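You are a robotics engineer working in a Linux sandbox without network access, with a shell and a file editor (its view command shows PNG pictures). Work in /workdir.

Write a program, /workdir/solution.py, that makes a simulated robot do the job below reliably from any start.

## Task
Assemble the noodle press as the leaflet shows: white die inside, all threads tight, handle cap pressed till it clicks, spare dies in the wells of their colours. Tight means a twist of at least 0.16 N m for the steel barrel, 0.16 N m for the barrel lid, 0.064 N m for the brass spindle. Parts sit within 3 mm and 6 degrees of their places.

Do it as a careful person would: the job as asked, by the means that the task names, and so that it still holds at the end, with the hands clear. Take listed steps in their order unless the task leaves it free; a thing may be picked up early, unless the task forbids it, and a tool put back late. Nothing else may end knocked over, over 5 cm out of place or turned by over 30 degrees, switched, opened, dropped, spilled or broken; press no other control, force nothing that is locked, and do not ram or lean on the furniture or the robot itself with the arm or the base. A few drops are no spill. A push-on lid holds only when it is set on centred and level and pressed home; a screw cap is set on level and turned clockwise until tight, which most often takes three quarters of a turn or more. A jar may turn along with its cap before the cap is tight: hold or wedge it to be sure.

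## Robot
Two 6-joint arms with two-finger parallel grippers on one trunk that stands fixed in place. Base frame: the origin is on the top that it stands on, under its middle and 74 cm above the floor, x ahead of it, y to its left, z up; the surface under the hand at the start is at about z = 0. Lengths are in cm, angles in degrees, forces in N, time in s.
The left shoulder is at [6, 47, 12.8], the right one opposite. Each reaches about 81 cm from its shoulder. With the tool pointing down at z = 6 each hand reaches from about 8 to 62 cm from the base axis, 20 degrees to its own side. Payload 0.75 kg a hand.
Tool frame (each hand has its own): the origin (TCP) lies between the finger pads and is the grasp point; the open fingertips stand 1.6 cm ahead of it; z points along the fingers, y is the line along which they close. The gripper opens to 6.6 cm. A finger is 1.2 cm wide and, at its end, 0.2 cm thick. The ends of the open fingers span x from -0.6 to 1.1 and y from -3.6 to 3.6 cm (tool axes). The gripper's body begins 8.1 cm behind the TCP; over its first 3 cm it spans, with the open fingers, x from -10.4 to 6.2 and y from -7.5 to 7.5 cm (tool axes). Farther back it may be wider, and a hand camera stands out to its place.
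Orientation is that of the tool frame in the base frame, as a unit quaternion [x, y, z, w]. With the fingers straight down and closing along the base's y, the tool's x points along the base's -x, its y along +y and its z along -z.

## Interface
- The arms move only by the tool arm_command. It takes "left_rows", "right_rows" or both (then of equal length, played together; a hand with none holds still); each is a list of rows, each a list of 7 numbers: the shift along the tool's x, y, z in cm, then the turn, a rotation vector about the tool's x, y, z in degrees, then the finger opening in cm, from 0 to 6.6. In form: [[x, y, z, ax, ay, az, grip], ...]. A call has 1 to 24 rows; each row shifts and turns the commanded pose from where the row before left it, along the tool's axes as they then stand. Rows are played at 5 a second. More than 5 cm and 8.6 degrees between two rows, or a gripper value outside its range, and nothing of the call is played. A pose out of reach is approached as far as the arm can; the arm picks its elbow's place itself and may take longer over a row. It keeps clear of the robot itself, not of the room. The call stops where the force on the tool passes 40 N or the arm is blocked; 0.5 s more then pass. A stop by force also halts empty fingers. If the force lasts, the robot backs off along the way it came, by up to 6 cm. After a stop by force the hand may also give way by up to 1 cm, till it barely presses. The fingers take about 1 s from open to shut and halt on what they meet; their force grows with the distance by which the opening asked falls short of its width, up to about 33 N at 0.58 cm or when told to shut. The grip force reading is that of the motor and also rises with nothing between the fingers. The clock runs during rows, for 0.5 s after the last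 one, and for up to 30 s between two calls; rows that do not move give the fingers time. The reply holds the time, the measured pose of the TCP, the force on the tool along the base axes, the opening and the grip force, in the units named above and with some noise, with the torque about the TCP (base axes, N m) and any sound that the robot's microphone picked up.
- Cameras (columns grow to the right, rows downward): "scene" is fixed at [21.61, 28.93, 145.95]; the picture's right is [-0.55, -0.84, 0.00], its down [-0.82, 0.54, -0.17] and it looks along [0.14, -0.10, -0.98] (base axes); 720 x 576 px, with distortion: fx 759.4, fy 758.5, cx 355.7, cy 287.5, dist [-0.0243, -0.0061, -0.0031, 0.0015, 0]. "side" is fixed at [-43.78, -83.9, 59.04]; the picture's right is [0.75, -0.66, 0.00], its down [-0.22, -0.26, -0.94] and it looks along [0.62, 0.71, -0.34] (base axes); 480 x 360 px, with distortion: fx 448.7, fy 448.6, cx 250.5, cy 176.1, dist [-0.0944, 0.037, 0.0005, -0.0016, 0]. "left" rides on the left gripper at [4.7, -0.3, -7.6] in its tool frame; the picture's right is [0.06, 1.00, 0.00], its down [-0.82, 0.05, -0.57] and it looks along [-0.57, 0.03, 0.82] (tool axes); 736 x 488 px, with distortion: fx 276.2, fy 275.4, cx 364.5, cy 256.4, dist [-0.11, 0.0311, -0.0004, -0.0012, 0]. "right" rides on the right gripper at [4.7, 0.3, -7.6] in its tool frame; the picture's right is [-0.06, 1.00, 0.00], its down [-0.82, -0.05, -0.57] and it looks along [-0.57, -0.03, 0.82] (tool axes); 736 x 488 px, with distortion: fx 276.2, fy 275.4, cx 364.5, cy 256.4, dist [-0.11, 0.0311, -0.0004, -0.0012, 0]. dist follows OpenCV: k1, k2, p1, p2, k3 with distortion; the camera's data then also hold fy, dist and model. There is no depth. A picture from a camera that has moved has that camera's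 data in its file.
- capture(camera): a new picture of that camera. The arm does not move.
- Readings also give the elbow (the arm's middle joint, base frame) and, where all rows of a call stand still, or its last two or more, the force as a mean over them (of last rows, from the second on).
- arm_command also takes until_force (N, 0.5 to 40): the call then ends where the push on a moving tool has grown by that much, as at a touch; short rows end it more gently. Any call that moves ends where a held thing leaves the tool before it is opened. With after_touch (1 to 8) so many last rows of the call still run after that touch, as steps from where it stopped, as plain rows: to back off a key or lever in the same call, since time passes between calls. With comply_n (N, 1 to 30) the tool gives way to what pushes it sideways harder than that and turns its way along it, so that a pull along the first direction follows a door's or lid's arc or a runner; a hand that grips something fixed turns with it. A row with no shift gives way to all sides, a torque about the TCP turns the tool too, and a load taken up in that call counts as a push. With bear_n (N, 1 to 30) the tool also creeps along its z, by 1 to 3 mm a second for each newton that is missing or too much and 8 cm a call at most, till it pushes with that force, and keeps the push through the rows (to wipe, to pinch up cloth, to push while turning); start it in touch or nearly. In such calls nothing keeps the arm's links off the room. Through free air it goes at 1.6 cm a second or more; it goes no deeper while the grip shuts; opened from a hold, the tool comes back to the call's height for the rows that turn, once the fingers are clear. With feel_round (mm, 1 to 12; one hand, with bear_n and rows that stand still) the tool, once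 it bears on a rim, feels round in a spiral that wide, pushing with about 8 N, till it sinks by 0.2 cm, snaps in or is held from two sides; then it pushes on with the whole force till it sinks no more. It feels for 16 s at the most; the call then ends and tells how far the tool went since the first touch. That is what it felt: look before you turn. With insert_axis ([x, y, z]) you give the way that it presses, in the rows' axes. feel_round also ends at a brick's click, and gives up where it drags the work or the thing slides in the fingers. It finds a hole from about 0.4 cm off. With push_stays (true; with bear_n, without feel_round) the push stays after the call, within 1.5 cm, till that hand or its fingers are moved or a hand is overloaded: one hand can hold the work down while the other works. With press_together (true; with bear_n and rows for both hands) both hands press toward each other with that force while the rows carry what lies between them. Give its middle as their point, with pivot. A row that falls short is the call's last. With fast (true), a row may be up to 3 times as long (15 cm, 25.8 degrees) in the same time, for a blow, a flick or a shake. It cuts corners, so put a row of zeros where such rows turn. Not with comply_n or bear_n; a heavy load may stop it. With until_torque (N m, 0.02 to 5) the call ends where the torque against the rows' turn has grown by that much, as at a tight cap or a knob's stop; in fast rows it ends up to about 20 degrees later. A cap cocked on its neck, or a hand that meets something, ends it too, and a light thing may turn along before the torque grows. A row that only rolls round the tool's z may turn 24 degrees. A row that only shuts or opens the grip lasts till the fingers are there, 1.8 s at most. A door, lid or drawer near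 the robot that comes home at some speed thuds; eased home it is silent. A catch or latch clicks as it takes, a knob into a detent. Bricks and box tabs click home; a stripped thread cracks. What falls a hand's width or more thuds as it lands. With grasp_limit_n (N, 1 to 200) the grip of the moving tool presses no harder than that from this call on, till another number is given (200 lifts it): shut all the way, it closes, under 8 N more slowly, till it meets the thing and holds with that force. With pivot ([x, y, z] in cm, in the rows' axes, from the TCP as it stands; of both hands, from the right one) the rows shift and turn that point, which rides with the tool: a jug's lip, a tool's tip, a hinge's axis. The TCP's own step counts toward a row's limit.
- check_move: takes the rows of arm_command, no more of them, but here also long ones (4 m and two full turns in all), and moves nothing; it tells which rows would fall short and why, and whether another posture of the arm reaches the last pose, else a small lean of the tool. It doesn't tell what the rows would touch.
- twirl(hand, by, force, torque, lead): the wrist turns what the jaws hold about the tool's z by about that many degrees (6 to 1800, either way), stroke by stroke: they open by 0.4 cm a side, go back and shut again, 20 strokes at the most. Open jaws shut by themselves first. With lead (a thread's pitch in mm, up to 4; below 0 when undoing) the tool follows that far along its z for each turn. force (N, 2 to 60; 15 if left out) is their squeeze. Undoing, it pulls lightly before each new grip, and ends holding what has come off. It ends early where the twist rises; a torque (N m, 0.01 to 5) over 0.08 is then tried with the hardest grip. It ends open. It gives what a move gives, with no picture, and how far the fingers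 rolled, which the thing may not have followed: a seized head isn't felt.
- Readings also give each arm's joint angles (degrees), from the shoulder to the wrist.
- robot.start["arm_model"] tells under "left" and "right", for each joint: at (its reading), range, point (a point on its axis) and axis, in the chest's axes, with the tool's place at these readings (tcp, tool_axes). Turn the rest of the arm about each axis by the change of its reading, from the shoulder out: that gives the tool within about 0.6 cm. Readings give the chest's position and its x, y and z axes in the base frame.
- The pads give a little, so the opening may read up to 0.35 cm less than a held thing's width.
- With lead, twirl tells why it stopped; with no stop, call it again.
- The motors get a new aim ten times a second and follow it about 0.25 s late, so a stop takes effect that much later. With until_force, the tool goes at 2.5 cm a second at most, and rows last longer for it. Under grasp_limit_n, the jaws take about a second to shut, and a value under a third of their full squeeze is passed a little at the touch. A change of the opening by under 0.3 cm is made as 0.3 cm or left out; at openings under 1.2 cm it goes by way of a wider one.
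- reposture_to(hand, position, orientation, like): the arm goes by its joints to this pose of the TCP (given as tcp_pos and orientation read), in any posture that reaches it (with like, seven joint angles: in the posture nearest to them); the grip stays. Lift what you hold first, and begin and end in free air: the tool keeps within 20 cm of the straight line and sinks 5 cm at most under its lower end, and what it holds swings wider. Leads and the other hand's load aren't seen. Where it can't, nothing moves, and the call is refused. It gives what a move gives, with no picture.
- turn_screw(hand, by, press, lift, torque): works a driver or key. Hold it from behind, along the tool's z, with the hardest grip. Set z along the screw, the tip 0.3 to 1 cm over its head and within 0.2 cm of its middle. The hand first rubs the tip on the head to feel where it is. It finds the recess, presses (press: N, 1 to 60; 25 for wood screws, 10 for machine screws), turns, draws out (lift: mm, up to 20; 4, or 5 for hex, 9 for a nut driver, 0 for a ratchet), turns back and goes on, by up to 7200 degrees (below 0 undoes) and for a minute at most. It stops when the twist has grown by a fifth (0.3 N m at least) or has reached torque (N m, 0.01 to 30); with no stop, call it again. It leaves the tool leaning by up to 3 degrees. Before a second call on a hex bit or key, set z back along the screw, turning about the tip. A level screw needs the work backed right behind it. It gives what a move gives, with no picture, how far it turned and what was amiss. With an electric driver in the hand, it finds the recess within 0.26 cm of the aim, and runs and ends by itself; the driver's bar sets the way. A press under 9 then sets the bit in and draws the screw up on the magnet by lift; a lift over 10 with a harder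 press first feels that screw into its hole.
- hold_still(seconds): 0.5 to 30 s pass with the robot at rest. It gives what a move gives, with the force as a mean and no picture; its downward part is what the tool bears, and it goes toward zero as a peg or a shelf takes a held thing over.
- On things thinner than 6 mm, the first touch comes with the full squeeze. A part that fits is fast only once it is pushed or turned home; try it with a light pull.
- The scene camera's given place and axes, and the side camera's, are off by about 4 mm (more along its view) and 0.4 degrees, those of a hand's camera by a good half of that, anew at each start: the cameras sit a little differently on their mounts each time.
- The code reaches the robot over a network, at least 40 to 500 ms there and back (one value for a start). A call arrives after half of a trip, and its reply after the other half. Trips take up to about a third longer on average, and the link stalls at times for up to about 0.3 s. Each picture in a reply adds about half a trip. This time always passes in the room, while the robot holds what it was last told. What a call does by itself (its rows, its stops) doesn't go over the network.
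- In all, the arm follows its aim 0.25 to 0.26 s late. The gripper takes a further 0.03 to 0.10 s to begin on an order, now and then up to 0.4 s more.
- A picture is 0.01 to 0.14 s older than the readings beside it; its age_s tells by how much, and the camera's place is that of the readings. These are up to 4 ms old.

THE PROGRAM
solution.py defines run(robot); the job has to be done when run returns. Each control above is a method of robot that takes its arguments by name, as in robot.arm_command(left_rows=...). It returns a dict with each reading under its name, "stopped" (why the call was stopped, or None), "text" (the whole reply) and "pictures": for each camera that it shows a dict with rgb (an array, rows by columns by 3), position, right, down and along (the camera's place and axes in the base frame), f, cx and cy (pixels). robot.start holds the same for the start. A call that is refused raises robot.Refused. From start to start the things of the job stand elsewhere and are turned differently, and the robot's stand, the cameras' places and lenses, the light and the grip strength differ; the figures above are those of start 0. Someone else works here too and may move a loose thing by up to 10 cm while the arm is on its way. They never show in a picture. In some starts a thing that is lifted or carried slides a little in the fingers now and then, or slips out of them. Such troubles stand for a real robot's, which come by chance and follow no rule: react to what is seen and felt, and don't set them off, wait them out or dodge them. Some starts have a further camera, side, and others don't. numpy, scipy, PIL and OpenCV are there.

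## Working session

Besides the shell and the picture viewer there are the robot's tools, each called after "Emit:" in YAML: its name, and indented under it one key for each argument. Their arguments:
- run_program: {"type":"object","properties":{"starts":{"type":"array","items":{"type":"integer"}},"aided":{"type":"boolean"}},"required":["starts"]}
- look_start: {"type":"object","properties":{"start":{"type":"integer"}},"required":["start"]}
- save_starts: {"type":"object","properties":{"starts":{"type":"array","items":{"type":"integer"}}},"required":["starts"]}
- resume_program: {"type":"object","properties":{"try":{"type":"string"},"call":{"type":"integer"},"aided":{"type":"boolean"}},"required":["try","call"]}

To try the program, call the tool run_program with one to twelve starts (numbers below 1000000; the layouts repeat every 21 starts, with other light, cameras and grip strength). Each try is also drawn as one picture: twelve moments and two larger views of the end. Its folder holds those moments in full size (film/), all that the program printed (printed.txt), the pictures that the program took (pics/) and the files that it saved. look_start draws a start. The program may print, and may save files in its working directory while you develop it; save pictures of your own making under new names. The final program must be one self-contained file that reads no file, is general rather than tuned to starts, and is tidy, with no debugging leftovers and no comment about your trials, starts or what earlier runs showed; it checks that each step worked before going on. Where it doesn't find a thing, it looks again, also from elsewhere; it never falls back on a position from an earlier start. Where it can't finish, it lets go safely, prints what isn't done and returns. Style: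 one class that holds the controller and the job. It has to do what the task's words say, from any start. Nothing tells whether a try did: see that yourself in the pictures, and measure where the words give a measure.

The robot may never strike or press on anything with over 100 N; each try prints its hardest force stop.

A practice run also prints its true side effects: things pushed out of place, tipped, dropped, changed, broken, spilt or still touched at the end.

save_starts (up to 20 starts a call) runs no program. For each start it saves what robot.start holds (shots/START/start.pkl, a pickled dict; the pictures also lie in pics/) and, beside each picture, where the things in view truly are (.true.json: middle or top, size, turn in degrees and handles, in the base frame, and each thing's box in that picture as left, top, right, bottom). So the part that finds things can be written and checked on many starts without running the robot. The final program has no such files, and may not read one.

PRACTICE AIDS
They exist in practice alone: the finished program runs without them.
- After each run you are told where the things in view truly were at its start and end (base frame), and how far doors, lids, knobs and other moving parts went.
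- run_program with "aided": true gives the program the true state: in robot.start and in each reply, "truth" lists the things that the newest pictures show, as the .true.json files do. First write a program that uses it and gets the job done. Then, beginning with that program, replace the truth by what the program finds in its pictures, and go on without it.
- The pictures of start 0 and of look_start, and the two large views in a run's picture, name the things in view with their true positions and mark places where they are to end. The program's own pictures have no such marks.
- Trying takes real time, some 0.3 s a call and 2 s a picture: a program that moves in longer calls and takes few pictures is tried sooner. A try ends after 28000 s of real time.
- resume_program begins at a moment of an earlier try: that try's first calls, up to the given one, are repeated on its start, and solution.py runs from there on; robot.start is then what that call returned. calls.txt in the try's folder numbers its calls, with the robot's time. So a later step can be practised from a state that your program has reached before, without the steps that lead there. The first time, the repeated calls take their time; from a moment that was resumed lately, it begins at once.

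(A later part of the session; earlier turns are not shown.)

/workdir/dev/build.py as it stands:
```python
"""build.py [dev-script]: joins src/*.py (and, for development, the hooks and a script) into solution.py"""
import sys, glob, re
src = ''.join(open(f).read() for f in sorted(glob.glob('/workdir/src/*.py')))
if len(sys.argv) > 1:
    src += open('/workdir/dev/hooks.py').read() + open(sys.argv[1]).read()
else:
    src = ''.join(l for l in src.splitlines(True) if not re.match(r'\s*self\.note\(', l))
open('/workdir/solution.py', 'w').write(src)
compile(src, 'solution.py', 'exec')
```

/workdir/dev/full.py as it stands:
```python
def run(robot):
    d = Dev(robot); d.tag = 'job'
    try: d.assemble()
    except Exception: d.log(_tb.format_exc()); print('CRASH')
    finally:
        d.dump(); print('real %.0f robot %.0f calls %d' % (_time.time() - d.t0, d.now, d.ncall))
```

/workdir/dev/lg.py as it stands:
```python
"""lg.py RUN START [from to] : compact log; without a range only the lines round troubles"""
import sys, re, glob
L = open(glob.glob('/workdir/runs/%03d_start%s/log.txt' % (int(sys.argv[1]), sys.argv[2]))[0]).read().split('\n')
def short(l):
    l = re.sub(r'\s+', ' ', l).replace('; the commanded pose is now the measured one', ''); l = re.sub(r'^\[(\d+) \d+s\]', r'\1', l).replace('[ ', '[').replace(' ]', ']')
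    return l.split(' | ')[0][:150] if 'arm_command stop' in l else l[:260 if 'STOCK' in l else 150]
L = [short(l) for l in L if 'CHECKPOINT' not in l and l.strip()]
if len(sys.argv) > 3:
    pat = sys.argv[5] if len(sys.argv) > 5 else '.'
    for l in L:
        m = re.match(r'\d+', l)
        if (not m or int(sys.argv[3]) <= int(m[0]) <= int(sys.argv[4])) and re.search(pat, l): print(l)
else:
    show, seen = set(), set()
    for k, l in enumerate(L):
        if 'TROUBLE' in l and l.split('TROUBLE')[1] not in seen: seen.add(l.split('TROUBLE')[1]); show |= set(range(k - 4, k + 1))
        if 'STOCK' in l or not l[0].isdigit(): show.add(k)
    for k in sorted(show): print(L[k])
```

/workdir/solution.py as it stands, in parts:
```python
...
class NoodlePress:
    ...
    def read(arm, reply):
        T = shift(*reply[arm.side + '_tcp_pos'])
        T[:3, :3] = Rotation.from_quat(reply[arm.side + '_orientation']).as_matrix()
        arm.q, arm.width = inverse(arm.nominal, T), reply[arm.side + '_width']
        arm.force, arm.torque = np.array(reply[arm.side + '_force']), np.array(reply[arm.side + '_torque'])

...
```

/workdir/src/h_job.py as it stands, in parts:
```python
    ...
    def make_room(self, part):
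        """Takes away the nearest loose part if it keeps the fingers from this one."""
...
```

```bash
cd /workdir/dev; pgrep -af t_find; cut -c1-150 /tmp/tf1.txt | sed 's/_start/ /' | tail -n +10; grep -n "def recover" -A22 ../src/h_job.py | head -30; grep -n "def let_go" -A5 ../src/h_job.py; grep -n "20 if fallen" ../src/g_control.py
```

```text
034 12145 703 pillar 11 | was 0.48 False | now 0.48 False 15s
034 12145 781 pillar 5 | was 0.48 False | now 0.48 False 7s
034 12145 797 pillar 8 | was 0.65 [37.02,6.2,3.59],89.189527 | now 0.66 ([37.0, 6.2, 3.6], 89) 5s
032 11135 552 spindle 5 | was 0.62 [45.5,-29.31,2.43],90.1359 | now 0.62 ([45.5, -29.3, 2.4], 90) 4s
032 12145 169 pillar 6 | was 0.48 False | now 0.48 False 6s
032 12145 197 pillar 11 | was 0.48 False | now 0.48 False 14s
032 12145 339 pillar 6 | was 0.48 False | now 0.48 False 7s
032 12145 366 pillar 10 | was 0.48 False | now 0.56 ([37.0, 6.1, 3.6], 90) 14s
032 12145 443 pillar 5 | was 0.48 False | now 0.48 False 7s
032 12145 458 pillar 7 | was 0.62 [37.04,6.09,3.6],88.648349 | now 0.61 ([37.0, 6.1, 3.6], 89) 3s
032 12145 470 pillar 5 | was 0.65 [37.05,6.08,3.5],89.355675 | now 0.65 ([37.0, 6.1, 3.5], 89) 14s
032 12145 481 pillar 5 | was 0.67 [37.04,6.08,3.49],88.83750 | now 0.67 ([37.0, 6.1, 3.5], 89) 2s
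032 12145 493 pillar 5 | was 0.65 [37.04,6.08,3.5],89.087341 | now 0.68 ([37.0, 6.1, 3.5], 89) 14s
032 2050 166 pillar 6 | was 0.71 [41.54,2.73,6.49],22.31860 | now 0.71 ([41.5, 2.7, 6.5], 22) 8s
032 2050 377 piston 5 | was 0.77 [14.63,30.46,1.8],0.225966 | now 0.77 ([14.6, 30.5, 1.8], 0) 1s
032 3059 366 lid 4 | was 0.78 [52.19,-11.28,2.04],17.689 | now 0.78 ([52.2, -11.3, 2.0], 18) 1s
032 4068 438 spindle 5 | was 0.51 [50.61,-17.21,2.45],91.685 | now 0.52 ([50.6, -17.2, 2.4], 92) 3s
032 4068 726 cap 5 | was 0.71 [36.14,-17.52,1.88],0.6537 | now 0.71 ([36.1, -17.5, 1.9], 1) 1s
032 5077 99 bowl 5 | was 0.77 [37.14,34.99,3.2],0.285060 | now 0.77 ([37.1, 35.0, 3.2], 0) 0s
032 6086 212 bridge 4 | was 0.73 [40.35,40.58,1.99],0.59930 | now 0.72 ([40.3, 40.6, 2.0], 0) 2s
032 7095 99 bowl 5 | was 0.79 [45.58,36.83,3.2],0.143496 | now 0.79 ([45.6, 36.8, 3.2], 0) 0s
032 8104 233 pillar 5 | was 0.58 [27.21,24.49,2.],89.410621 | now 0.58 ([27.2, 24.5, 2.0], 89) 4s
032 8104 248 pillar 5 | was 0.54 [22.35,17.82,2.44],86.1381 | now 0.60 ([22.1, 18.0, 2.0], 88) 2s
032 8104 326 pillar 7 | was 0.65 [41.14,-6.26,1.97],89.3151 | now 0.65 ([41.1, -6.3, 2.0], 89) 3s
032 8104 559 barrel 5 | was 0.76 [15.63,21.75,3.55],17.8523 | now 0.76 ([15.6, 21.7, 3.6], 18) 1s
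032 8104 820 spindle 4 | was 0.55 [50.85,2.61,2.42],89.79961 | now 0.56 ([50.8, 2.6, 2.4], 90) 3s
032 8104 958 spindle 5 | was 0.58 [23.09,13.46,2.41],89.9972 | now 0.58 ([23.1, 13.5, 2.4], 90) 1s
483:    def recover(self):
484-        """After a trouble, frees the hands, looks whether what stands loose is still in place, and finds the part at hand."""
485-        part = self.at_hand
486-        self.free_hands()
487-        for loose in [p for p in self.loose_parts() if p.done and not self.unseen]:
488-            loose.done = False
489-            loose.done = loose.set_on = self.check(self.left, loose)
490-        last = centre(posed(part, self.seat(part) if part.T is None else part.T))
491-        if part.set_on:
492-            part.set_on = self.check(self.left, part, part.rest) or part.turned > 300
493-        else:
494-            part.T = None
495-        if part.T is None:
496-            self.find(part, last)
497-        part.tries += norm(centre(part) - last) < 1
498-        if not part.set_on:
499-            self.make_room(part)
500-
501-    def work(self):
502-        """Takes the steps in their order, and each one anew after a trouble."""
503-        self.get_bearings()
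504-        troubles, in_trouble = 0, False
505-        while not all(part.done for part in self.parts):
241:    def let_go(self, arm, width):
242-        arm.held = None
243-        self.set_grip(arm, width)
244-        self.move(arm, eased(arm, self.tool(arm) @ shift(z=-4.5)))
245-
246-    def put_down(self, arm, goal, height=0.5):
406:            for poses in candidates(volume, part.kind, turns, levels, 20 if fallen else 7):
```

```bash
cd /workdir/dev
sed -i 's/^for c,near,r in .*/for c,near,r in ((205,(41.7,-4.3),14),(703,(41.7,-4.3),14),(176,(41.7,-4.3),14),(674,(41.7,-4.3),14)):/' /tmp/s2.py; sed -i "s/r=_c(\*a); print('  cands'.*/r=_c(*a); print('  cands',[(k,'%.1f'%norm(centre(posed(true,p[0]))-centre(true))) for k,p in enumerate(r) if norm(centre(posed(true,p[0]))-centre(true))<2.5]); return r/" /tmp/s2.py; PYTHONPATH=.:$PYTHONPATH python3 /tmp/s2.py 2>&1 | cut -c1-220
```

```text
205 11
  cands [(8, '0.6')]
  tint True [84.42 94.77 90.09] 0.13261990426547893
  loc [('0.52', '0.4', True), ('0.29', '1.7', True), ('0.25', '1.3', True), ('0.52', '0.4', True), ('0.50', '0.2', True)]
703 11
  cands []
176 6
  cands [(2, '0.6')]
  tint True [102.06 103.96 104.29] 0.028442647999906128
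  loc [('0.65', '0.2', True), ('0.64', '0.2', True), ('0.45', '1.0', False), ('0.31', '1.2', False), ('0.64', '0.1', True)]
674 6
  cands [(2, '0.6')]
  tint True [108.51 110.52 110.37] 0.024958704953304756
  loc [('0.61', '0.1', True), ('0.58', '0.1', True), ('0.50', '0.4', False), ('0.31', '1.1', False), ('0.60', '0.1', True)]
```

```bash
cd /workdir/dev && python3 mock2.py 7 13 2>&1 | tail -4; cd .. && rm -rf /tmp/src_run035 && cp -r src /tmp/src_run035 && python3 dev/build.py dev/full.py && python3 -c "import ast;ast.parse(open('solution.py').read())" && df -h /workdir | tail -1
```

```text
The press is assembled.
7 cpu 50 robot 1500 calls 610
The press is assembled.
13 cpu 56 robot 1377 calls 540
/dev/vda        252G   11G   71G  14% /
```

Emit:
run_program:
  starts: [21000,21001,21002,21003,21004,21005,21006,21007,21008,21009,21010,21011]

```text
start 21000: the program ran to its end; ended at 1739 s after 681 calls; force stops 0; side effects: none; picture: runs/035_start21000/film.png
truly, at the start (base frame, cm): noodle bowl middle [41.9, 27.8, 3.3], turned 162.0 degrees; steel pillar middle [33.2, 44.9, 4.7], turned 77.0 degrees; steel pillar middle [32.5, 50.2, 3.5], turned 60.0 degrees; press bridge middle [40.4, 47.0, 2.0], turned -100.0 degrees; white noodle die middle [14.3, 25.5, 0.8], turned -96.0 degrees; red noodle die middle [29.1, -27.7, 2.0], turned -178.0 degrees; green noodle die middle [25.7, 11.8, 2.0], turned 112.0 degrees; yellow noodle die middle [39.5, -24.6, 2.0], turned -168.0 degrees; orange piston middle [15.6, 32.0, 2.5], turned 9.0 degrees; cross handle middle [53.0, -17.9, 1.4], turned -34.0 degrees; steel barrel middle [27.7, 26.4, 4.1], turned -93.0 degrees; barrel lid middle [22.6, 0.7, 2.4], turned -26.0 degrees;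 brass spindle middle [53.0, 8.9, 1.4], turned -8.0 degrees; handle cap middle [30.3, -12.1, 2.0], turned 123.0 degrees; press foot middle [39.1, 8.8, 2.6], turned -90.0 degrees; pastry board middle [34.5, 8.8, 1.7], turned -90.0 degrees
truly, at the end (base frame, cm): noodle bowl middle [42.1, 8.8, 4.7], turned -30.0 degrees; steel pillar middle [42.0, 1.2, 6.2], turned -163.0 degrees; steel pillar middle [42.1, 16.4, 6.2], turned 130.0 degrees; press bridge middle [42.0, 8.9, 9.3], turned -90.0 degrees; white noodle die middle [42.1, 8.9, 10.3], turned -136.0 degrees; red noodle die middle [29.1, -27.7, 2.0], turned -178.0 degrees; green noodle die middle [25.7, 11.8, 2.0], turned 112.0 degrees; yellow noodle die middle [39.5, -24.6, 2.0], turned -168.0 degrees; orange piston middle [42.0, 8.8, 13.0], turned -112.0 degrees; cross handle middle [53.0, -18.0, 1.4], turned -34.0 degrees; steel barrel middle [42.0, 8.9, 12.4], turned 60.0 degrees; barrel lid middle [42.0, 8.9, 15.6], turned 23.0 degrees; brass spindle middle [53.0, 8.5, 1.4], turned -1.0 degrees; handle cap middle [30.3, -12.1, 2.0], turned 123.0 degrees; yellow t-shirt middle [31.6, -41.2, 1.2], its own corners (two of the hem, then the upper outer ends) [[19.1, -34.1, 0.2], [20.4, -33.8, 1.2], [29.2, -42.2, 1.6], [29.7, -43.8, 0.5]], the middle of its top edge [21.8, -48.3, 0.9], 25% lying open; noodle press leaflet middle [61.9, 38.8, 13.3], turned -90.0 degrees
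Trouble: the fingers did not close on the spindle.
Trouble: the fingers did not close on the spindle.
Trouble: the fingers did not close on the spindle.
Trouble: the left arm was stopped in row 12 (left hand): the held thing left the tool; the commanded pose is now the measured one.
Trouble: the left arm was stopped in row 5 (left hand): the held thing left the tool; the commanded pose is now the measured one.
Trouble: there is no way to grasp the spindle.
Trouble: there is no way to grasp the spindle.
Trouble: there is no way to grasp the spindle.
Trouble: there is no way to grasp the spindle.
Trouble: there is no way to grasp the spindle.
Trouble: there is no way to grasp the spindle.
Giving up: there is no way to grasp the spindle.
Not done: spindle, handle, cap, red die, green die, yellow die.
real 2672 robot 1739 calls 681

start 21001: the program ran to its end; ended at 2019 s after 849 calls; force stops 0; side effects: none; picture: runs/035_start21001/film.png
truly, at the start (base frame, cm): noodle bowl middle [41.0, 26.7, 3.3], turned -101.0 degrees; steel pillar middle [31.4, 28.0, 4.7], turned 71.0 degrees; steel pillar middle [31.5, 31.3, 4.7], turned -90.0 degrees; press bridge middle [37.2, 46.6, 2.0], turned -136.0 degrees; white noodle die middle [20.5, 45.0, 2.0], turned -170.0 degrees; red noodle die middle [39.5, -6.9, 2.0], turned -176.0 degrees; green noodle die middle [27.8, -25.0, 2.0], turned 28.0 degrees; yellow noodle die middle [39.2, -25.5, 2.0], turned 23.0 degrees; orange piston middle [15.0, 23.9, 1.9], turned 73.0 degrees; cross handle middle [53.2, -14.7, 1.3], turned 65.0 degrees; steel barrel middle [24.8, 29.9, 4.1], turned 61.0 degrees; barrel lid middle [25.1, 12.1, 2.4], turned -84.0 degrees; brass spindle middle [55.1, 7.8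, 1.3], turned 20.0 degrees; handle cap middle [44.5, -23.3, 2.0], turned 115.0 degrees; press foot middle [39.1, 8.8, 2.6], turned -90.0 degrees; pastry board middle [34.5, 8.8, 1.7], turned -90.0 degrees
truly, at the end (base frame, cm): noodle bowl middle [42.2, 8.8, 4.7], turned 113.0 degrees; steel pillar middle [42.1, 16.4, 6.2], turned -52.0 degrees; steel pillar middle [42.1, 1.2, 6.2], turned 73.0 degrees; press bridge middle [42.1, 8.7, 9.3], turned 90.0 degrees; white noodle die middle [42.1, 8.8, 10.3], turned 35.0 degrees; red noodle die middle [33.4, 15.4, 3.4], turned -96.0 degrees; green noodle die middle [33.4, 8.8, 3.4], turned 157.0 degrees; yellow noodle die middle [33.4, 2.2, 3.4], turned -68.0 degrees; cross handle middle [42.2, 8.7, 19.5], turned -94.0 degrees; steel barrel middle [42.1, 8.7, 12.4], turned 98.0 degrees; barrel lid middle [42.1, 8.7, 15.6], turned 62.0 degrees; brass spindle middle [42.1, 8.7, 17.9], turned -34.0 degrees; handle cap middle [42.1, 8.7, 20.9], turned -174.0 degrees; yellow t-shirt middle [31.6, -41.2, 1.2], its own corners (two of the hem, then the upper outer ends) [[19.1, -34.1, 0.2], [20.4, -33.8, 1.2], [29.2, -42.2, 1.6], [29.7, -43.8, 0.5]], the middle of its top edge [21.8, -48.3, 0.9], 25% lying open; noodle press leaflet middle [61.9, 38.8, 13.3], turned -90.0 degrees; pastry board middle [34.5, 8.8, 1.7], turned -90.0 degrees
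Trouble: the green die does not sit in its place.
The press is assembled.
real 3444 robot 2019 calls 849

start 21002: the program ran to its end; ended at 1967 s after 884 calls; force stops 0; side effects: none; picture: runs/035_start21002/film.png
truly, at the start (base frame, cm): noodle bowl middle [43.5, 28.3, 3.3], turned -90.0 degrees; steel pillar middle [32.9, 23.3, 4.7], turned 77.0 degrees; steel pillar middle [35.5, 31.3, 4.7], turned 177.0 degrees; press bridge middle [36.5, 47.4, 1.9], turned 114.0 degrees; white noodle die middle [21.1, 39.7, 2.0], turned -173.0 degrees; red noodle die middle [52.9, -16.2, 1.5], turned -157.0 degrees; green noodle die middle [37.8, -10.3, 2.0], turned 11.0 degrees; yellow noodle die middle [26.3, -10.8, 2.0], turned -4.0 degrees; orange piston middle [16.1, 33.5, 2.6], turned 90.0 degrees; cross handle middle [31.9, -23.5, 1.8], turned -33.0 degrees; steel barrel middle [23.5, 23.8, 4.1], turned -90.0 degrees; barrel lid middle [42.9, -23.6, 2.4], turned 156.0 degrees; brass spindle middle [31.3, -14.8, 2.5], turned 11.0 degrees; handle cap middle [26.9, 13.2, 2.0], turned -65.0 degrees; press foot middle [39.1, 8.8, 2.6], turned -90.0 degrees; pastry board middle [34.5, 8.8, 1.7], turned -90.0 degrees
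truly, at the end (base frame, cm): noodle bowl middle [42.2, 8.7, 4.7], turned -141.0 degrees; steel pillar middle [42.1, 16.3, 6.2], turned 101.0 degrees; steel pillar middle [42.1, 1.1, 6.2], turned 63.0 degrees; press bridge middle [42.1, 8.7, 9.3], turned 89.0 degrees; white noodle die middle [42.2, 8.8, 10.3], turned -159.0 degrees; red noodle die middle [33.5, 15.3, 3.4], turned -139.0 degrees; green noodle die middle [33.3, 8.8, 3.4], turned -103.0 degrees; yellow noodle die middle [33.2, 2.1, 3.4], turned 95.0 degrees; orange piston middle [42.2, 8.8, 13.0], turned -54.0 degrees; cross handle middle [42.2, 8.7, 19.5], turned -99.0 degrees; steel barrel middle [42.1, 8.7, 12.4], turned -53.0 degrees; barrel lid middle [42.1, 8.7, 15.6], turned 137.0 degrees; brass spindle middle [42.1, 8.7, 17.9], turned -159.0 degrees; handle cap middle [42.1, 8.7, 20.9], turned 92.0 degrees; yellow t-shirt middle [31.6, -41.1, 1.2], its own corners (two of the hem, then the upper outer ends) [[19.1, -34.1, 0.2], [20.4, -33.7, 1.2], [29.2, -42.2, 1.6], [29.7, -43.8, 0.5]], the middle of its top edge [21.9, -48.3, 0.9], 25% lying open; noodle press leaflet middle [61.9, 38.8, 13.3], turned -90.0 degrees
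Trouble: the spindle is not where it was.
Trouble: the spindle is not where it was.
Trouble: the red die does not sit in its place.
The press is assembled.
real 3563 robot 1967 calls 884

start 21003: the program ran to its end; ended at 1948 s after 909 calls; force stops 0; side effects: none; picture: runs/035_start21003/film.png
truly, at the start (base frame, cm): noodle bowl middle [43.5, 28.3, 3.3], turned -90.0 degrees; steel pillar middle [34.5, 22.5, 4.7], turned -13.0 degrees; steel pillar middle [33.7, 35.3, 4.7], turned 35.0 degrees; press bridge middle [42.2, 46.5, 2.0], turned -43.0 degrees; white noodle die middle [24.0, 44.0, 2.0], turned 91.0 degrees; red noodle die middle [30.7, -15.4, 2.0], turned 119.0 degrees; green noodle die middle [28.5, -8.1, 2.0], turned -101.0 degrees; yellow noodle die middle [24.7, 16.4, 2.0], turned 178.0 degrees; orange piston middle [15.1, 33.4, 1.9], turned -128.0 degrees; cross handle middle [46.3, -23.2, 1.8], turned -103.0 degrees; steel barrel middle [15.1, 21.5, 3.6], turned 106.0 degrees; barrel lid middle [45.0, -9.8, 2.4], turned -19.0 degrees; brass spindle middle [53.1, 13.4, 1.4], turned 14.0 degrees; handle cap middle [16.0, -7.1, 0.8], turned 61.0 degrees; press foot middle [39.1, 8.8, 2.6], turned -90.0 degrees; pastry board middle [34.5, 8.8, 1.7], turned -90.0 degrees
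truly, at the end (base frame, cm): noodle bowl middle [42.2, 8.7, 4.7], turned 79.0 degrees; steel pillar middle [42.1, 16.4, 6.2], turned -36.0 degrees; steel pillar middle [42.1, 1.2, 6.2], turned -70.0 degrees; press bridge middle [42.0, 8.7, 9.3], turned -90.0 degrees; white noodle die middle [42.0, 8.7, 10.3], turned 6.0 degrees; red noodle die middle [33.4, 15.4, 3.4], turned 18.0 degrees; green noodle die middle [33.3, 8.7, 3.4], turned 24.0 degrees; yellow noodle die middle [33.3, 2.2, 3.4], turned 85.0 degrees; orange piston middle [42.0, 8.6, 13.0], turned -20.0 degrees; cross handle middle [42.1, 8.8, 19.5], turned 77.0 degrees; steel barrel middle [42.0, 8.7, 12.4], turned 171.0 degrees; barrel lid middle [42.0, 8.7, 15.6], turned -10.0 degrees; brass spindle middle [42.0, 8.7, 17.9], turned 138.0 degrees; handle cap middle [42.0, 8.7, 20.9], turned 27.0 degrees; yellow t-shirt middle [31.6, -41.2, 1.2], its own corners (two of the hem, then the upper outer ends) [[19.1, -34.1, 0.2], [20.4, -33.8, 1.2], [29.2, -42.2, 1.6], [29.7, -43.8, 0.5]], the middle of its top edge [21.8, -48.3, 0.9], 25% lying open; noodle press leaflet middle [61.9, 38.8, 13.3], turned -90.0 degrees
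Trouble: the spindle does not go into its place.
Trouble: the red die does not sit in its place.
The press is assembled.
real 3438 robot 1948 calls 909

start 21004: the program ran to its end; ended at 2135 s after 876 calls; force stops 0; side effects: none; picture: runs/035_start21004/film.png
truly, at the start (base frame, cm): noodle bowl middle [43.5, 28.3, 3.3], turned -90.0 degrees; steel pillar middle [31.5, 24.8, 4.7], turned -90.0 degrees; steel pillar middle [36.2, 46.9, 3.5], turned -54.0 degrees; press bridge middle [40.5, 40.8, 2.1], turned 0.0 degrees; white noodle die middle [16.1, 35.8, 1.5], turned 15.0 degrees; red noodle die middle [37.0, -24.2, 2.0], turned 109.0 degrees; green noodle die middle [36.7, -5.9, 2.0], turned -123.0 degrees; yellow noodle die middle [27.5, -7.2, 2.0], turned -90.0 degrees; orange piston middle [14.8, 23.4, 1.9], turned -14.0 degrees; cross handle middle [29.1, -25.2, 1.8], turned 78.0 degrees; steel barrel middle [27.8, 33.2, 4.1], turned -2.0 degrees; barrel lid middle [18.6, -6.0, 2.4], turned -105.0 degrees; brass spindle middle [45.3, -19.6, 2.5], turned 136.0 degrees; handle cap middle [42.2, -29.5, 0.8], turned 110.0 degrees; press foot middle [39.1, 8.8, 2.6], turned -90.0 degrees; pastry board middle [34.5, 8.8, 1.7], turned -90.0 degrees
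truly, at the end (base frame, cm): noodle bowl middle [42.0, 8.7, 4.7], turned -29.0 degrees; steel pillar middle [42.1, 16.4, 6.2], turned 148.0 degrees; steel pillar middle [42.1, 1.2, 6.2], turned 55.0 degrees; press bridge middle [42.1, 8.8, 9.3], turned 89.0 degrees; white noodle die middle [42.0, 8.9, 10.3], turned -84.0 degrees; red noodle die middle [33.3, 15.5, 3.4], turned 11.0 degrees; green noodle die middle [33.2, 8.8, 3.4], turned -88.0 degrees; yellow noodle die middle [33.2, 2.1, 3.4], turned 66.0 degrees; orange piston middle [42.1, 8.8, 13.0], turned -91.0 degrees; cross handle middle [42.1, 8.8, 19.5], turned 110.0 degrees; steel barrel middle [42.1, 8.8, 12.4], turned -105.0 degrees; barrel lid middle [42.1, 8.8, 15.6], turned -172.0 degrees; brass spindle middle [42.1, 8.8, 17.9], turned 55.0 degrees; handle cap middle [42.1, 8.8, 20.9], turned 29.0 degrees; yellow t-shirt middle [31.6, -41.1, 1.2], its own corners (two of the hem, then the upper outer ends) [[19.1, -34.1, 0.2], [20.4, -33.7, 1.2], [29.2, -42.2, 1.6], [29.7, -43.8, 0.5]], the middle of its top edge [21.9, -48.3, 0.9], 25% lying open; noodle press leaflet middle [61.9, 38.8, 13.3], turned -90.0 degrees
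Trouble: the yellow die does not sit in its place.
The press is assembled.
real 3573 robot 2134 calls 876

start 21005: the program ran to its end; ended at 2515 s after 1009 calls; force stops 0; side effects: none; picture: runs/035_start21005/film.png
truly, at the start (base frame, cm): noodle bowl middle [43.5, 23.3, 3.3], turned -90.0 degrees; steel pillar middle [35.0, 22.2, 4.7], turned -114.0 degrees; steel pillar middle [35.4, 43.3, 3.5], turned 24.0 degrees; press bridge middle [40.5, 35.8, 2.1], turned 0.0 degrees; white noodle die middle [16.9, 34.2, 1.7], turned 49.0 degrees; red noodle die middle [18.4, -12.2, 2.0], turned 36.0 degrees; green noodle die middle [27.5, -10.8, 2.0], turned 78.0 degrees; yellow noodle die middle [35.0, -10.8, 2.0], turned -175.0 degrees; orange piston middle [25.9, 26.3, 3.1], turned -177.0 degrees; cross handle middle [28.9, -21.3, 1.8], turned 86.0 degrees; steel barrel middle [13.7, 19.6, 2.9], turned -49.0 degrees; barrel lid middle [46.9, -15.5, 2.4], turned -146.0 degrees; brass spindle middle [47.2, -29.9, 2.5], turned 48.0 degrees; handle cap middle [39.8, -35.1, 0.8], turned 55.0 degrees; press foot middle [39.1, 3.8, 2.6], turned -90.0 degrees; pastry board middle [34.5, 3.8, 1.7], turned -90.0 degrees
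truly, at the end (base frame, cm): noodle bowl middle [42.2, 3.9, 4.7], turned -33.0 degrees; steel pillar middle [42.1, 11.4, 6.2], turned 121.0 degrees; steel pillar middle [42.0, -3.8, 6.2], turned 80.0 degrees; press bridge middle [42.1, 3.8, 9.3], turned 90.0 degrees; white noodle die middle [42.1, 3.8, 10.3], turned -67.0 degrees; red noodle die middle [33.4, 10.4, 3.4], turned -161.0 degrees; green noodle die middle [33.3, 3.8, 3.4], turned 73.0 degrees; yellow noodle die middle [33.3, -2.8, 3.4], turned -147.0 degrees; orange piston middle [42.1, 3.8, 13.0], turned -55.0 degrees; cross handle middle [42.1, 3.8, 19.5], turned 119.0 degrees; steel barrel middle [42.1, 3.8, 12.4], turned 107.0 degrees; barrel lid middle [42.1, 3.8, 15.6], turned 149.0 degrees; brass spindle middle [42.1, 3.8, 17.9], turned -179.0 degrees; handle cap middle [42.1, 3.8, 20.9], turned -103.0 degrees; yellow t-shirt middle [31.6, -46.1, 1.2], its own corners (two of the hem, then the upper outer ends) [[19.1, -39.1, 0.2], [20.4, -38.7, 1.2], [29.2, -47.2, 1.6], [29.7, -48.8, 0.5]], the middle of its top edge [21.9, -53.3, 0.9], 25% lying open; noodle press leaflet middle [61.9, 33.8, 13.3], turned -90.0 degrees
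Trouble: the right arm was stopped in row 8 (right hand): the held thing left the tool; the commanded pose is now the measured one.
Trouble: the left arm was stopped in row 6 (left hand): the held thing left the tool; the commanded pose is now the measured one.
Trouble: the spindle is not where it was.
Trouble: the red die does not sit in its place.
The press is assembled.
real 4254 robot 2515 calls 1009

start 21006: the program ran to its end; ended at 2007 s after 882 calls; force stops 0; side effects: none; picture: runs/035_start21006/film.png
truly, at the start (base frame, cm): noodle bowl middle [43.5, 28.3, 3.3], turned -90.0 degrees; steel pillar middle [36.9, 36.7, 4.7], turned 164.0 degrees; steel pillar middle [34.4, 31.1, 4.7], turned 78.0 degrees; press bridge middle [39.9, 48.3, 1.8], turned 52.0 degrees; white noodle die middle [26.8, 44.5, 2.0], turned 147.0 degrees; red noodle die middle [16.7, -5.7, 1.7], turned -161.0 degrees; green noodle die middle [38.1, -8.7, 2.0], turned -141.0 degrees; yellow noodle die middle [52.3, 0.9, 1.7], turned -18.0 degrees; orange piston middle [15.6, 27.8, 2.5], turned 20.0 degrees; cross handle middle [27.5, -8.8, 1.8], turned -16.0 degrees; steel barrel middle [23.3, 28.7, 4.1], turned -12.0 degrees; barrel lid middle [52.6, -11.9, 2.0], turned 91.0 degrees; brass spindle middle [24.3, -1.6, 2.5], turned -11.0 degrees; handle cap middle [39.6, -22.1, 2.0], turned -38.0 degrees; pastry board middle [34.5, 8.8, 1.7], turned -90.0 degrees; press foot middle [39.1, 8.8, 2.6], turned -90.0 degrees
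truly, at the end (base frame, cm): noodle bowl middle [42.1, 8.9, 4.7], turned -18.0 degrees; steel pillar middle [42.1, 1.1, 6.2], turned 60.0 degrees; steel pillar middle [42.1, 16.3, 6.2], turned -77.0 degrees; press bridge middle [42.0, 8.8, 9.3], turned 90.0 degrees; white noodle die middle [42.0, 8.8, 10.3], turned 11.0 degrees; red noodle die middle [33.3, 15.4, 3.4], turned 42.0 degrees; green noodle die middle [33.3, 8.7, 3.4], turned 56.0 degrees; yellow noodle die middle [33.3, 2.3, 3.4], turned -146.0 degrees; orange piston middle [41.9, 8.8, 13.0], turned -76.0 degrees; cross handle middle [42.0, 8.7, 19.5], turned -66.0 degrees; steel barrel middle [42.0, 8.8, 12.4], turned -8.0 degrees; barrel lid middle [42.0, 8.8, 15.6], turned 114.0 degrees; brass spindle middle [42.0, 8.8, 17.9], turned 115.0 degrees; handle cap middle [42.0, 8.8, 20.9], turned 170.0 degrees; yellow t-shirt middle [31.6, -41.2, 1.2], its own corners (two of the hem, then the upper outer ends) [[19.1, -34.1, 0.2], [20.4, -33.8, 1.2], [29.2, -42.2, 1.6], [29.7, -43.8, 0.5]], the middle of its top edge [21.8, -48.3, 0.9], 25% lying open; noodle press leaflet middle [61.9, 38.8, 13.3], turned -90.0 degrees
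Trouble: the cap is not where it was.
Trouble: the green die does not sit in its place.
The press is assembled.
real 3452 robot 2007 calls 882

start 21007: the program ran to its end; ended at 2372 s after 1038 calls; force stops 0; side effects: none; picture: runs/035_start21007/film.png
truly, at the start (base frame, cm): noodle bowl middle [43.0, 25.6, 3.3], turned -177.0 degrees; steel pillar middle [45.5, 43.4, 3.5], turned 84.0 degrees; steel pillar middle [29.7, 22.4, 4.7], turned -57.0 degrees; press bridge middle [40.5, 35.8, 2.1], turned 0.0 degrees; white noodle die middle [25.6, 35.2, 2.0], turned -74.0 degrees; red noodle die middle [36.7, -29.4, 2.0], turned -111.0 degrees; green noodle die middle [52.7, -17.8, 1.5], turned -109.0 degrees; yellow noodle die middle [28.3, -32.5, 2.0], turned -104.0 degrees; orange piston middle [16.2, 34.6, 2.6], turned -114.0 degrees; cross handle middle [46.9, -28.4, 1.8], turned -6.0 degrees; steel barrel middle [17.7, 18.0, 4.1], turned 98.0 degrees; barrel lid middle [32.5, -21.8, 2.4], turned 93.0 degrees; brass spindle middle [34.8, -14.3, 2.5], turned 88.0 degrees; handle cap middle [25.8, -25.2, 2.0], turned -87.0 degrees; press foot middle [39.1, 3.8, 2.6], turned -90.0 degrees; pastry board middle [34.5, 3.8, 1.7], turned -90.0 degrees
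truly, at the end (base frame, cm): noodle bowl middle [42.0, 3.9, 4.7], turned -177.0 degrees; steel pillar middle [42.0, -3.7, 6.2], turned -90.0 degrees; steel pillar middle [42.1, 11.4, 6.2], turned 20.0 degrees; press bridge middle [42.1, 3.8, 9.3], turned 90.0 degrees; white noodle die middle [42.1, 3.8, 10.3], turned -152.0 degrees; red noodle die middle [33.4, 10.4, 3.4], turned -79.0 degrees; green noodle die middle [33.3, 3.8, 3.4], turned -94.0 degrees; yellow noodle die middle [33.3, -2.8, 3.4], turned 50.0 degrees; orange piston middle [42.1, 3.8, 13.0], turned 99.0 degrees; cross handle middle [42.1, 3.8, 19.5], turned 117.0 degrees; steel barrel middle [42.1, 3.8, 12.4], turned -88.0 degrees; barrel lid middle [42.1, 3.8, 15.6], turned -162.0 degrees; brass spindle middle [42.1, 3.8, 17.9], turned -62.0 degrees; handle cap middle [42.1, 3.8, 20.9], turned 13.0 degrees; yellow t-shirt middle [31.6, -46.1, 1.2], its own corners (two of the hem, then the upper outer ends) [[19.1, -39.1, 0.2], [20.4, -38.7, 1.2], [29.2, -47.2, 1.6], [29.7, -48.8, 0.5]], the middle of its top edge [21.9, -53.3, 0.9], 25% lying open; noodle press leaflet middle [61.9, 33.8, 13.3], turned -90.0 degrees
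Trouble: the spindle is not where it was.
Trouble: the cap is not where it was.
The press is assembled.
real 4204 robot 2372 calls 1038

start 21008: the program ran to its end; ended at 2416 s after 888 calls; force stops 0; side effects: none; picture: runs/035_start21008/film.png
truly, at the start (base frame, cm): noodle bowl middle [43.5, 28.3, 3.3], turned -90.0 degrees; steel pillar middle [32.5, 23.0, 4.7], turned -2.0 degrees; steel pillar middle [35.3, 34.7, 4.7], turned 17.0 degrees; press bridge middle [41.1, 44.3, 2.1], turned -178.0 degrees; white noodle die middle [24.7, 44.5, 2.0], turned 13.0 degrees; red noodle die middle [51.0, -21.4, 2.0], turned 164.0 degrees; green noodle die middle [16.7, -6.6, 1.7], turned 73.0 degrees; yellow noodle die middle [26.1, 0.3, 2.0], turned 61.0 degrees; orange piston middle [20.1, 45.5, 3.1], turned 1.0 degrees; cross handle middle [45.8, -29.9, 0.6], turned 175.0 degrees; steel barrel middle [18.1, 30.4, 4.1], turned -90.0 degrees; barrel lid middle [42.0, -8.7, 2.4], turned -145.0 degrees; brass spindle middle [62.7, 5.9, 1.3], turned -9.0 degrees; handle cap middle [50.6, 2.6, 2.0], turned 145.0 degrees; press foot middle [39.1, 8.8, 2.6], turned -90.0 degrees; pastry board middle [34.5, 8.8, 1.7], turned -90.0 degrees
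truly, at the end (base frame, cm): noodle bowl middle [42.2, 8.7, 4.7], turned 130.0 degrees; steel pillar middle [42.2, 16.2, 6.2], turned -123.0 degrees; steel pillar middle [42.0, 1.0, 6.2], turned 27.0 degrees; press bridge middle [42.1, 8.6, 9.3], turned 90.0 degrees; white noodle die middle [42.1, 8.5, 10.3], turned -65.0 degrees; red noodle die middle [33.4, 15.4, 3.4], turned 82.0 degrees; green noodle die middle [33.4, 8.6, 3.4], turned -96.0 degrees; yellow noodle die middle [33.2, 2.2, 3.4], turned -168.0 degrees; orange piston middle [42.1, 8.6, 13.0], turned -146.0 degrees; cross handle middle [42.1, 8.6, 19.5], turned -102.0 degrees; steel barrel middle [42.1, 8.6, 12.4], turned -42.0 degrees; barrel lid middle [42.1, 8.6, 15.6], turned -96.0 degrees; handle cap middle [42.1, 8.6, 20.9], turned 118.0 degrees; yellow t-shirt middle [31.6, -41.1, 1.2], its own corners (two of the hem, then the upper outer ends) [[19.1, -34.1, 0.2], [20.4, -33.7, 1.2], [29.2, -42.2, 1.6], [29.7, -43.8, 0.5]], the middle of its top edge [21.9, -48.3, 0.9], 25% lying open; noodle press leaflet middle [61.9, 38.8, 13.3], turned -90.0 degrees; pastry board middle [34.5, 8.8, 1.7], turned -90.0 degrees
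Trouble: the green die does not sit in its place.
The press is assembled.
real 3885 robot 2415 calls 888

start 21009: the program ran to its end; ended at 2008 s after 899 calls; force stops 0; side effects: none; picture: runs/035_start21009/film.png
truly, at the start (base frame, cm): noodle bowl middle [40.6, 27.3, 3.3], turned 174.0 degrees; steel pillar middle [31.5, 24.8, 4.7], turned -90.0 degrees; steel pillar middle [48.5, 40.6, 4.7], turned -15.0 degrees; press bridge middle [36.7, 44.1, 2.1], turned 52.0 degrees; white noodle die middle [16.8, 36.2, 1.7], turned 122.0 degrees; red noodle die middle [23.0, 10.3, 2.0], turned -58.0 degrees; green noodle die middle [30.6, -15.8, 2.0], turned 24.0 degrees; yellow noodle die middle [49.8, -7.0, 2.0], turned -173.0 degrees; orange piston middle [25.9, 31.3, 3.1], turned -89.0 degrees; cross handle middle [26.3, -23.0, 1.8], turned -167.0 degrees; steel barrel middle [19.5, 23.0, 4.1], turned 172.0 degrees; barrel lid middle [22.5, 2.7, 2.4], turned 83.0 degrees; brass spindle middle [34.5, -5.2, 2.5], turned -7.0 degrees; handle cap middle [36.6, -24.0, 2.0], turned -180.0 degrees; press foot middle [39.1, 8.8, 2.6], turned -90.0 degrees; pastry board middle [34.5, 8.8, 1.7], turned -90.0 degrees
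truly, at the end (base frame, cm): noodle bowl middle [42.1, 8.7, 4.7], turned -94.0 degrees; steel pillar middle [42.1, 16.3, 6.2], turned -32.0 degrees; steel pillar middle [42.1, 1.1, 6.2], turned -42.0 degrees; press bridge middle [42.1, 8.6, 9.3], turned 90.0 degrees; white noodle die middle [42.1, 8.5, 10.3], turned -43.0 degrees; red noodle die middle [33.3, 15.2, 3.4], turned -139.0 degrees; green noodle die middle [33.4, 8.8, 3.4], turned -98.0 degrees; yellow noodle die middle [33.2, 2.2, 3.4], turned -171.0 degrees; orange piston middle [42.0, 8.6, 13.0], turned 55.0 degrees; cross handle middle [42.1, 8.6, 19.5], turned -77.0 degrees; steel barrel middle [42.1, 8.6, 12.4], turned 55.0 degrees; barrel lid middle [42.1, 8.6, 15.6], turned -3.0 degrees; brass spindle middle [42.1, 8.6, 17.9], turned -139.0 degrees; handle cap middle [42.1, 8.6, 20.9], turned -114.0 degrees; yellow t-shirt middle [31.6, -41.1, 1.2], its own corners (two of the hem, then the upper outer ends) [[19.1, -34.1, 0.2], [20.4, -33.7, 1.2], [29.2, -42.2, 1.6], [29.7, -43.8, 0.5]], the middle of its top edge [21.9, -48.3, 0.9], 25% lying open; noodle press leaflet middle [61.9, 38.8, 13.3], turned -90.0 degrees
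Trouble: the pillar does not sit in its place.
Trouble: the fingers did not close on the handle.
The press is assembled.
real 3607 robot 2008 calls 899

start 21010: the program ran to its end; ended at 2027 s after 839 calls; force stops 0; side effects: none; picture: runs/035_start21010/film.png
truly, at the start (base frame, cm): noodle bowl middle [43.5, 28.3, 3.3], turned -90.0 degrees; steel pillar middle [33.8, 22.5, 4.7], turned -72.0 degrees; steel pillar middle [43.7, 49.7, 3.5], turned -154.0 degrees; press bridge middle [40.5, 40.8, 2.1], turned 0.0 degrees; white noodle die middle [16.6, 31.0, 1.6], turned 177.0 degrees; red noodle die middle [22.6, 9.1, 2.0], turned -35.0 degrees; green noodle die middle [36.1, -11.4, 2.0], turned 98.0 degrees; yellow noodle die middle [26.5, -16.6, 2.0], turned 144.0 degrees; orange piston middle [23.9, 25.5, 3.1], turned 35.0 degrees; cross handle middle [25.5, -23.3, 1.8], turned -173.0 degrees; steel barrel middle [23.5, 48.3, 3.6], turned 122.0 degrees; barrel lid middle [49.0, -9.2, 2.4], turned 51.0 degrees; brass spindle middle [46.7, -23.0, 2.5], turned 169.0 degrees; handle cap middle [26.9, 1.7, 2.0], turned -15.0 degrees; press foot middle [39.1, 8.8, 2.6], turned -90.0 degrees; pastry board middle [34.5, 8.8, 1.7], turned -90.0 degrees
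truly, at the end (base frame, cm): noodle bowl middle [42.2, 8.8, 4.7], turned -175.0 degrees; steel pillar middle [42.2, 16.4, 6.2], turned -78.0 degrees; steel pillar middle [42.1, 1.2, 6.2], turned 127.0 degrees; press bridge middle [42.2, 8.8, 9.3], turned -90.0 degrees; white noodle die middle [42.1, 8.8, 10.3], turned 19.0 degrees; red noodle die middle [33.4, 15.4, 3.4], turned -140.0 degrees; green noodle die middle [33.4, 8.9, 3.4], turned -148.0 degrees; yellow noodle die middle [33.3, 2.1, 3.4], turned -149.0 degrees; orange piston middle [42.1, 8.7, 13.0], turned -163.0 degrees; cross handle middle [42.2, 8.8, 19.5], turned -82.0 degrees; steel barrel middle [42.2, 8.8, 12.4], turned -27.0 degrees; barrel lid middle [42.2, 8.8, 15.6], turned 178.0 degrees; brass spindle middle [42.2, 8.8, 17.9], turned 35.0 degrees; handle cap middle [42.2, 8.8, 20.9], turned -68.0 degrees; yellow t-shirt middle [31.6, -41.1, 1.2], its own corners (two of the hem, then the upper outer ends) [[19.1, -34.1, 0.2], [20.4, -33.7, 1.2], [29.2, -42.2, 1.6], [29.7, -43.8, 0.5]], the middle of its top edge [21.9, -48.3, 0.9], 25% lying open; noodle press leaflet middle [61.9, 38.8, 13.3], turned -90.0 degrees
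Trouble: the spindle is not where it was.
The press is assembled.
real 3643 robot 2026 calls 839

start 21011: the program ran to its end; ended at 2109 s after 903 calls; force stops 0; side effects: none; picture: runs/035_start21011/film.png
truly, at the start (base frame, cm): noodle bowl middle [43.5, 28.3, 3.3], turned -90.0 degrees; steel pillar middle [49.4, 37.7, 4.7], turned 163.0 degrees; steel pillar middle [35.5, 25.6, 4.7], turned -175.0 degrees; press bridge middle [38.2, 47.6, 1.7], turned -19.0 degrees; white noodle die middle [18.9, 38.7, 2.0], turned -63.0 degrees; red noodle die middle [52.9, 1.9, 1.5], turned -52.0 degrees; green noodle die middle [28.6, -23.0, 2.0], turned -8.0 degrees; yellow noodle die middle [23.6, -3.9, 2.0], turned -70.0 degrees; orange piston middle [26.6, 30.8, 3.1], turned 171.0 degrees; cross handle middle [36.1, -17.8, 1.8], turned 115.0 degrees; steel barrel middle [16.2, 23.0, 3.8], turned 126.0 degrees; barrel lid middle [52.8, -9.1, 2.0], turned -50.0 degrees; brass spindle middle [51.2, -20.0, 2.5], turned 107.0 degrees; handle cap middle [23.6, -10.0, 2.0], turned 69.0 degrees; press foot middle [39.1, 8.8, 2.6], turned -90.0 degrees; pastry board middle [34.5, 8.8, 1.7], turned -90.0 degrees
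truly, at the end (base frame, cm): noodle bowl middle [42.0, 8.7, 4.7], turned -129.0 degrees; steel pillar middle [42.1, 16.4, 6.2], turned -161.0 degrees; steel pillar middle [42.0, 1.2, 6.2], turned -47.0 degrees; press bridge middle [42.1, 8.8, 9.3], turned 89.0 degrees; white noodle die middle [42.0, 8.7, 10.3], turned -168.0 degrees; red noodle die middle [33.3, 15.3, 3.4], turned -38.0 degrees; green noodle die middle [33.3, 8.7, 3.4], turned -39.0 degrees; yellow noodle die middle [33.3, 2.3, 3.4], turned -27.0 degrees; orange piston middle [42.0, 8.8, 13.0], turned 167.0 degrees; cross handle middle [42.1, 8.7, 19.5], turned 65.0 degrees; steel barrel middle [42.1, 8.8, 12.4], turned -34.0 degrees; barrel lid middle [42.1, 8.8, 15.6], turned -48.0 degrees; brass spindle middle [42.1, 8.8, 17.9], turned 63.0 degrees; handle cap middle [42.1, 8.8, 20.9], turned 87.0 degrees; yellow t-shirt middle [31.6, -41.1, 1.2], its own corners (two of the hem, then the upper outer ends) [[19.1, -34.1, 0.2], [20.4, -33.7, 1.2], [29.2, -42.2, 1.6], [29.7, -43.8, 0.5]], the middle of its top edge [21.9, -48.3, 0.9], 25% lying open; noodle press leaflet middle [61.9, 38.8, 13.3], turned -90.0 degrees
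Trouble: the green die is not where it was.
Trouble: the green die does not sit in its place.
The press is assembled.
real 3700 robot 2108 calls 903
```

```bash
cd /workdir/dev
python3 lg.py 35 21000 0 2000 'STOCK|relay|direct (spindle|bowl)|take spindle|grip spindle|find|TROUBLE|RESYNC|MOUNT (spindle|bowl)' | cut -c1-200 | head -50; echo; python3 lg.py 35 21009 100 220 'seated|sits|askew|TROUBLE|find|thud| in |sink' | tail -24
```

```text
90 STOCK bowl 0.73; pillar 0.67; pillar 0.62; bridge 0.75; white die 0.84; barrel 0.82; piston 0.77; lid 0.76; spindle 0.65; handle 0.73; cap 0.74; red die 0.82; green die 0.83; yellow die 0.82; holde
90 relay 3.89 left [21.46 20.53 2.48]
93 take spindle left lean 15.57 0.60 135 [-0.02 0.02 -0.09 -0.61 0.61 -0.26]
96 grip spindle 0.55 [0.06 0.19 -0.15 -0.32 0.25 0.07]
97 TROUBLE the fingers did not close on the spindle
102 find spindle 1 0.42 False
102 find spindle 1 0.48 False
123 find spindle 10 0.63 (array([52.93, 8.77, 1.33]), np.float64(98.59111572194941))
123 relay 4.24 left [21.46 20.53 2.48]
126 take spindle left lean 16.01 0.58 136 [-0.04 0.01 -0.08 -0.73 0.69 -0.69]
130 grip spindle 0.70 [0.02 0.05 -0.19 -0.26 -0.02 0.03]
131 TROUBLE the fingers did not close on the spindle
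139 find spindle 2 0.68 (array([53. , 8.95, 1.14]), np.float64(98.88673113936177))
139 relay 4.16 left [21.46 20.53 2.48]
142 take spindle left lean 15.89 0.63 141 [-0.14 -0.22 0.06 -0.65 0.62 -0.17]
148 grip spindle 0.76 [0.08 0.08 0.02 -0.01 -0. -0.06]
149 TROUBLE the fingers did not close on the spindle
157 find spindle 2 0.69 (array([53.15, 8.99, 0.92]), np.float64(96.48104801054046))
157 MOUNT bowl
157 direct bowl 0.18
221 TROUBLE the left arm was stopped in row 12 (left hand): the held thing left the tool
243 find pillar 5 0.66 (array([31.22, 40.95, 4.64]), np.float64(0.03732769787226664))
252 TROUBLE the left arm was stopped in row 5 (left hand): the held thing left the tool
280 find pillar 4 0.68 (array([31.29, 40.65, 4.59]), np.float64(0.07345058699372835))
570 MOUNT spindle
570 direct spindle inf
570 TROUBLE there is no way to grasp the spindle
574 find spindle 1 0.62 (array([52.83, 8.77, 1.14]), np.float64(100.26340889879802))
574 MOUNT spindle
574 direct spindle inf
574 TROUBLE there is no way to grasp the spindle
576 find spindle 0 0.42 False
576 find spindle 0 0.48 False
601 find spindle 10 0.59 (array([52.82, 8.75, 1.33]), np.float64(100.30229987730688))
601 MOUNT spindle
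601 direct spindle inf
601 TROUBLE there is no way to grasp the spindle
603 find spindle 0 0.42 False
603 find spindle 0 0.48 False
627 find spindle 10 0.58 (array([52.81, 8.77, 1.3]), np.float64(100.4811616715935))
627 MOUNT spindle
627 direct spindle inf
627 TROUBLE there is no way to grasp the spindle
630 find spindle 0 0.42 False
630 find spindle 0 0.48 False
655 find spindle 10 0.57 (array([52.81, 8.76, 1.34]), np.float64(100.02286277164185))
655 MOUNT spindle
655 direct spindle inf
655 TROUBLE there is no way to grasp the spindle
657 find spindle 0 0.42 False

128 in 0.01
129 seated [0.05 0.04 0.03 -0.35 1.99 0.38]
132 sits pillar 0.23 94 0 [-0.08 0.16 0.04 0.8 -8.11 -0.07]
139 sits pillar 0.19 274 0 [0.13 0.11 -0.06 -1.75 -4.36 -0.01]
139 askew pillar 0.33 [-0.45 -0.17 0.11 8.57 5.6 0.05]
139 TROUBLE the pillar does not sit in its place
141 sits bowl 0.78 225 0 [0.03 0.07 0.02 0.43 -0.36 0.]
142 sits pillar 0.17 87 0 [-0.14 0.27 0.02 0.59 -1.45 0.]
149 sits pillar 0.22 304 0 [-0.28 0.24 0.01 1.72 -0.13 -0.]
149 askew pillar 0.36 [-0.03 0.31 0.21 3.39 -15.61 0.35]
161 find pillar 5 0.59 (array([42.58, -5.84, 2.]), np.float64(89.53799619165177))
179 sink 0.19 [-0.05 0.03 -0.05 0.18 0.07 -0.05] [0.6 0.2 -1.7]
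180 sink -0.11 [-0.07 -0.06 -0.11 0.01 0.16 -0.26] [-0.3 -0.7 -1.6]
181 sink -0.41 [-0.09 -0.07 -0.18 -0.24 -0.01 -0.26] [-0.2 -0.7 0.2]
182 sink -0.70 [-0.09 -0.09 -0.18 -0.29 -0.02 -0.42] [-1.7 -2.3 3.]
204 sink 1.05 [-0.07 -0.04 1.02 0.05 0.06 0.04] [-1.4 1.9 -2.]
205 sink 0.75 [0.04 -0.06 0.95 -0.1 -0.15 0.02] [-2.4 2.9 -1.8]
206 sink 0.45 [-0.07 -0.03 0.41 0.01 0.17 -0.08] [-0.7 0.2 -2.]
207 sink 0.15 [-0.1 -0.04 0.06 -0.09 0.1 -0.16] [-2. 2.4 -2.3]
208 sink -0.15 [-0.01 -0. -0.04 0.16 -0.16 -0.03] [-1.4 1.3 -1.2]
209 sink -0.45 [0.07 -0. -0.03 0.01 -0.37 -0.05] [0.9 0.1 3.8]
209 in -0.03
210 seated [0.07 -0. 0.01 -0.51 0.51 0.19]
213 sits pillar 0.74 90 0 [0.08 -0.12 -0.03 -1.4 -1.2 -0.]
```

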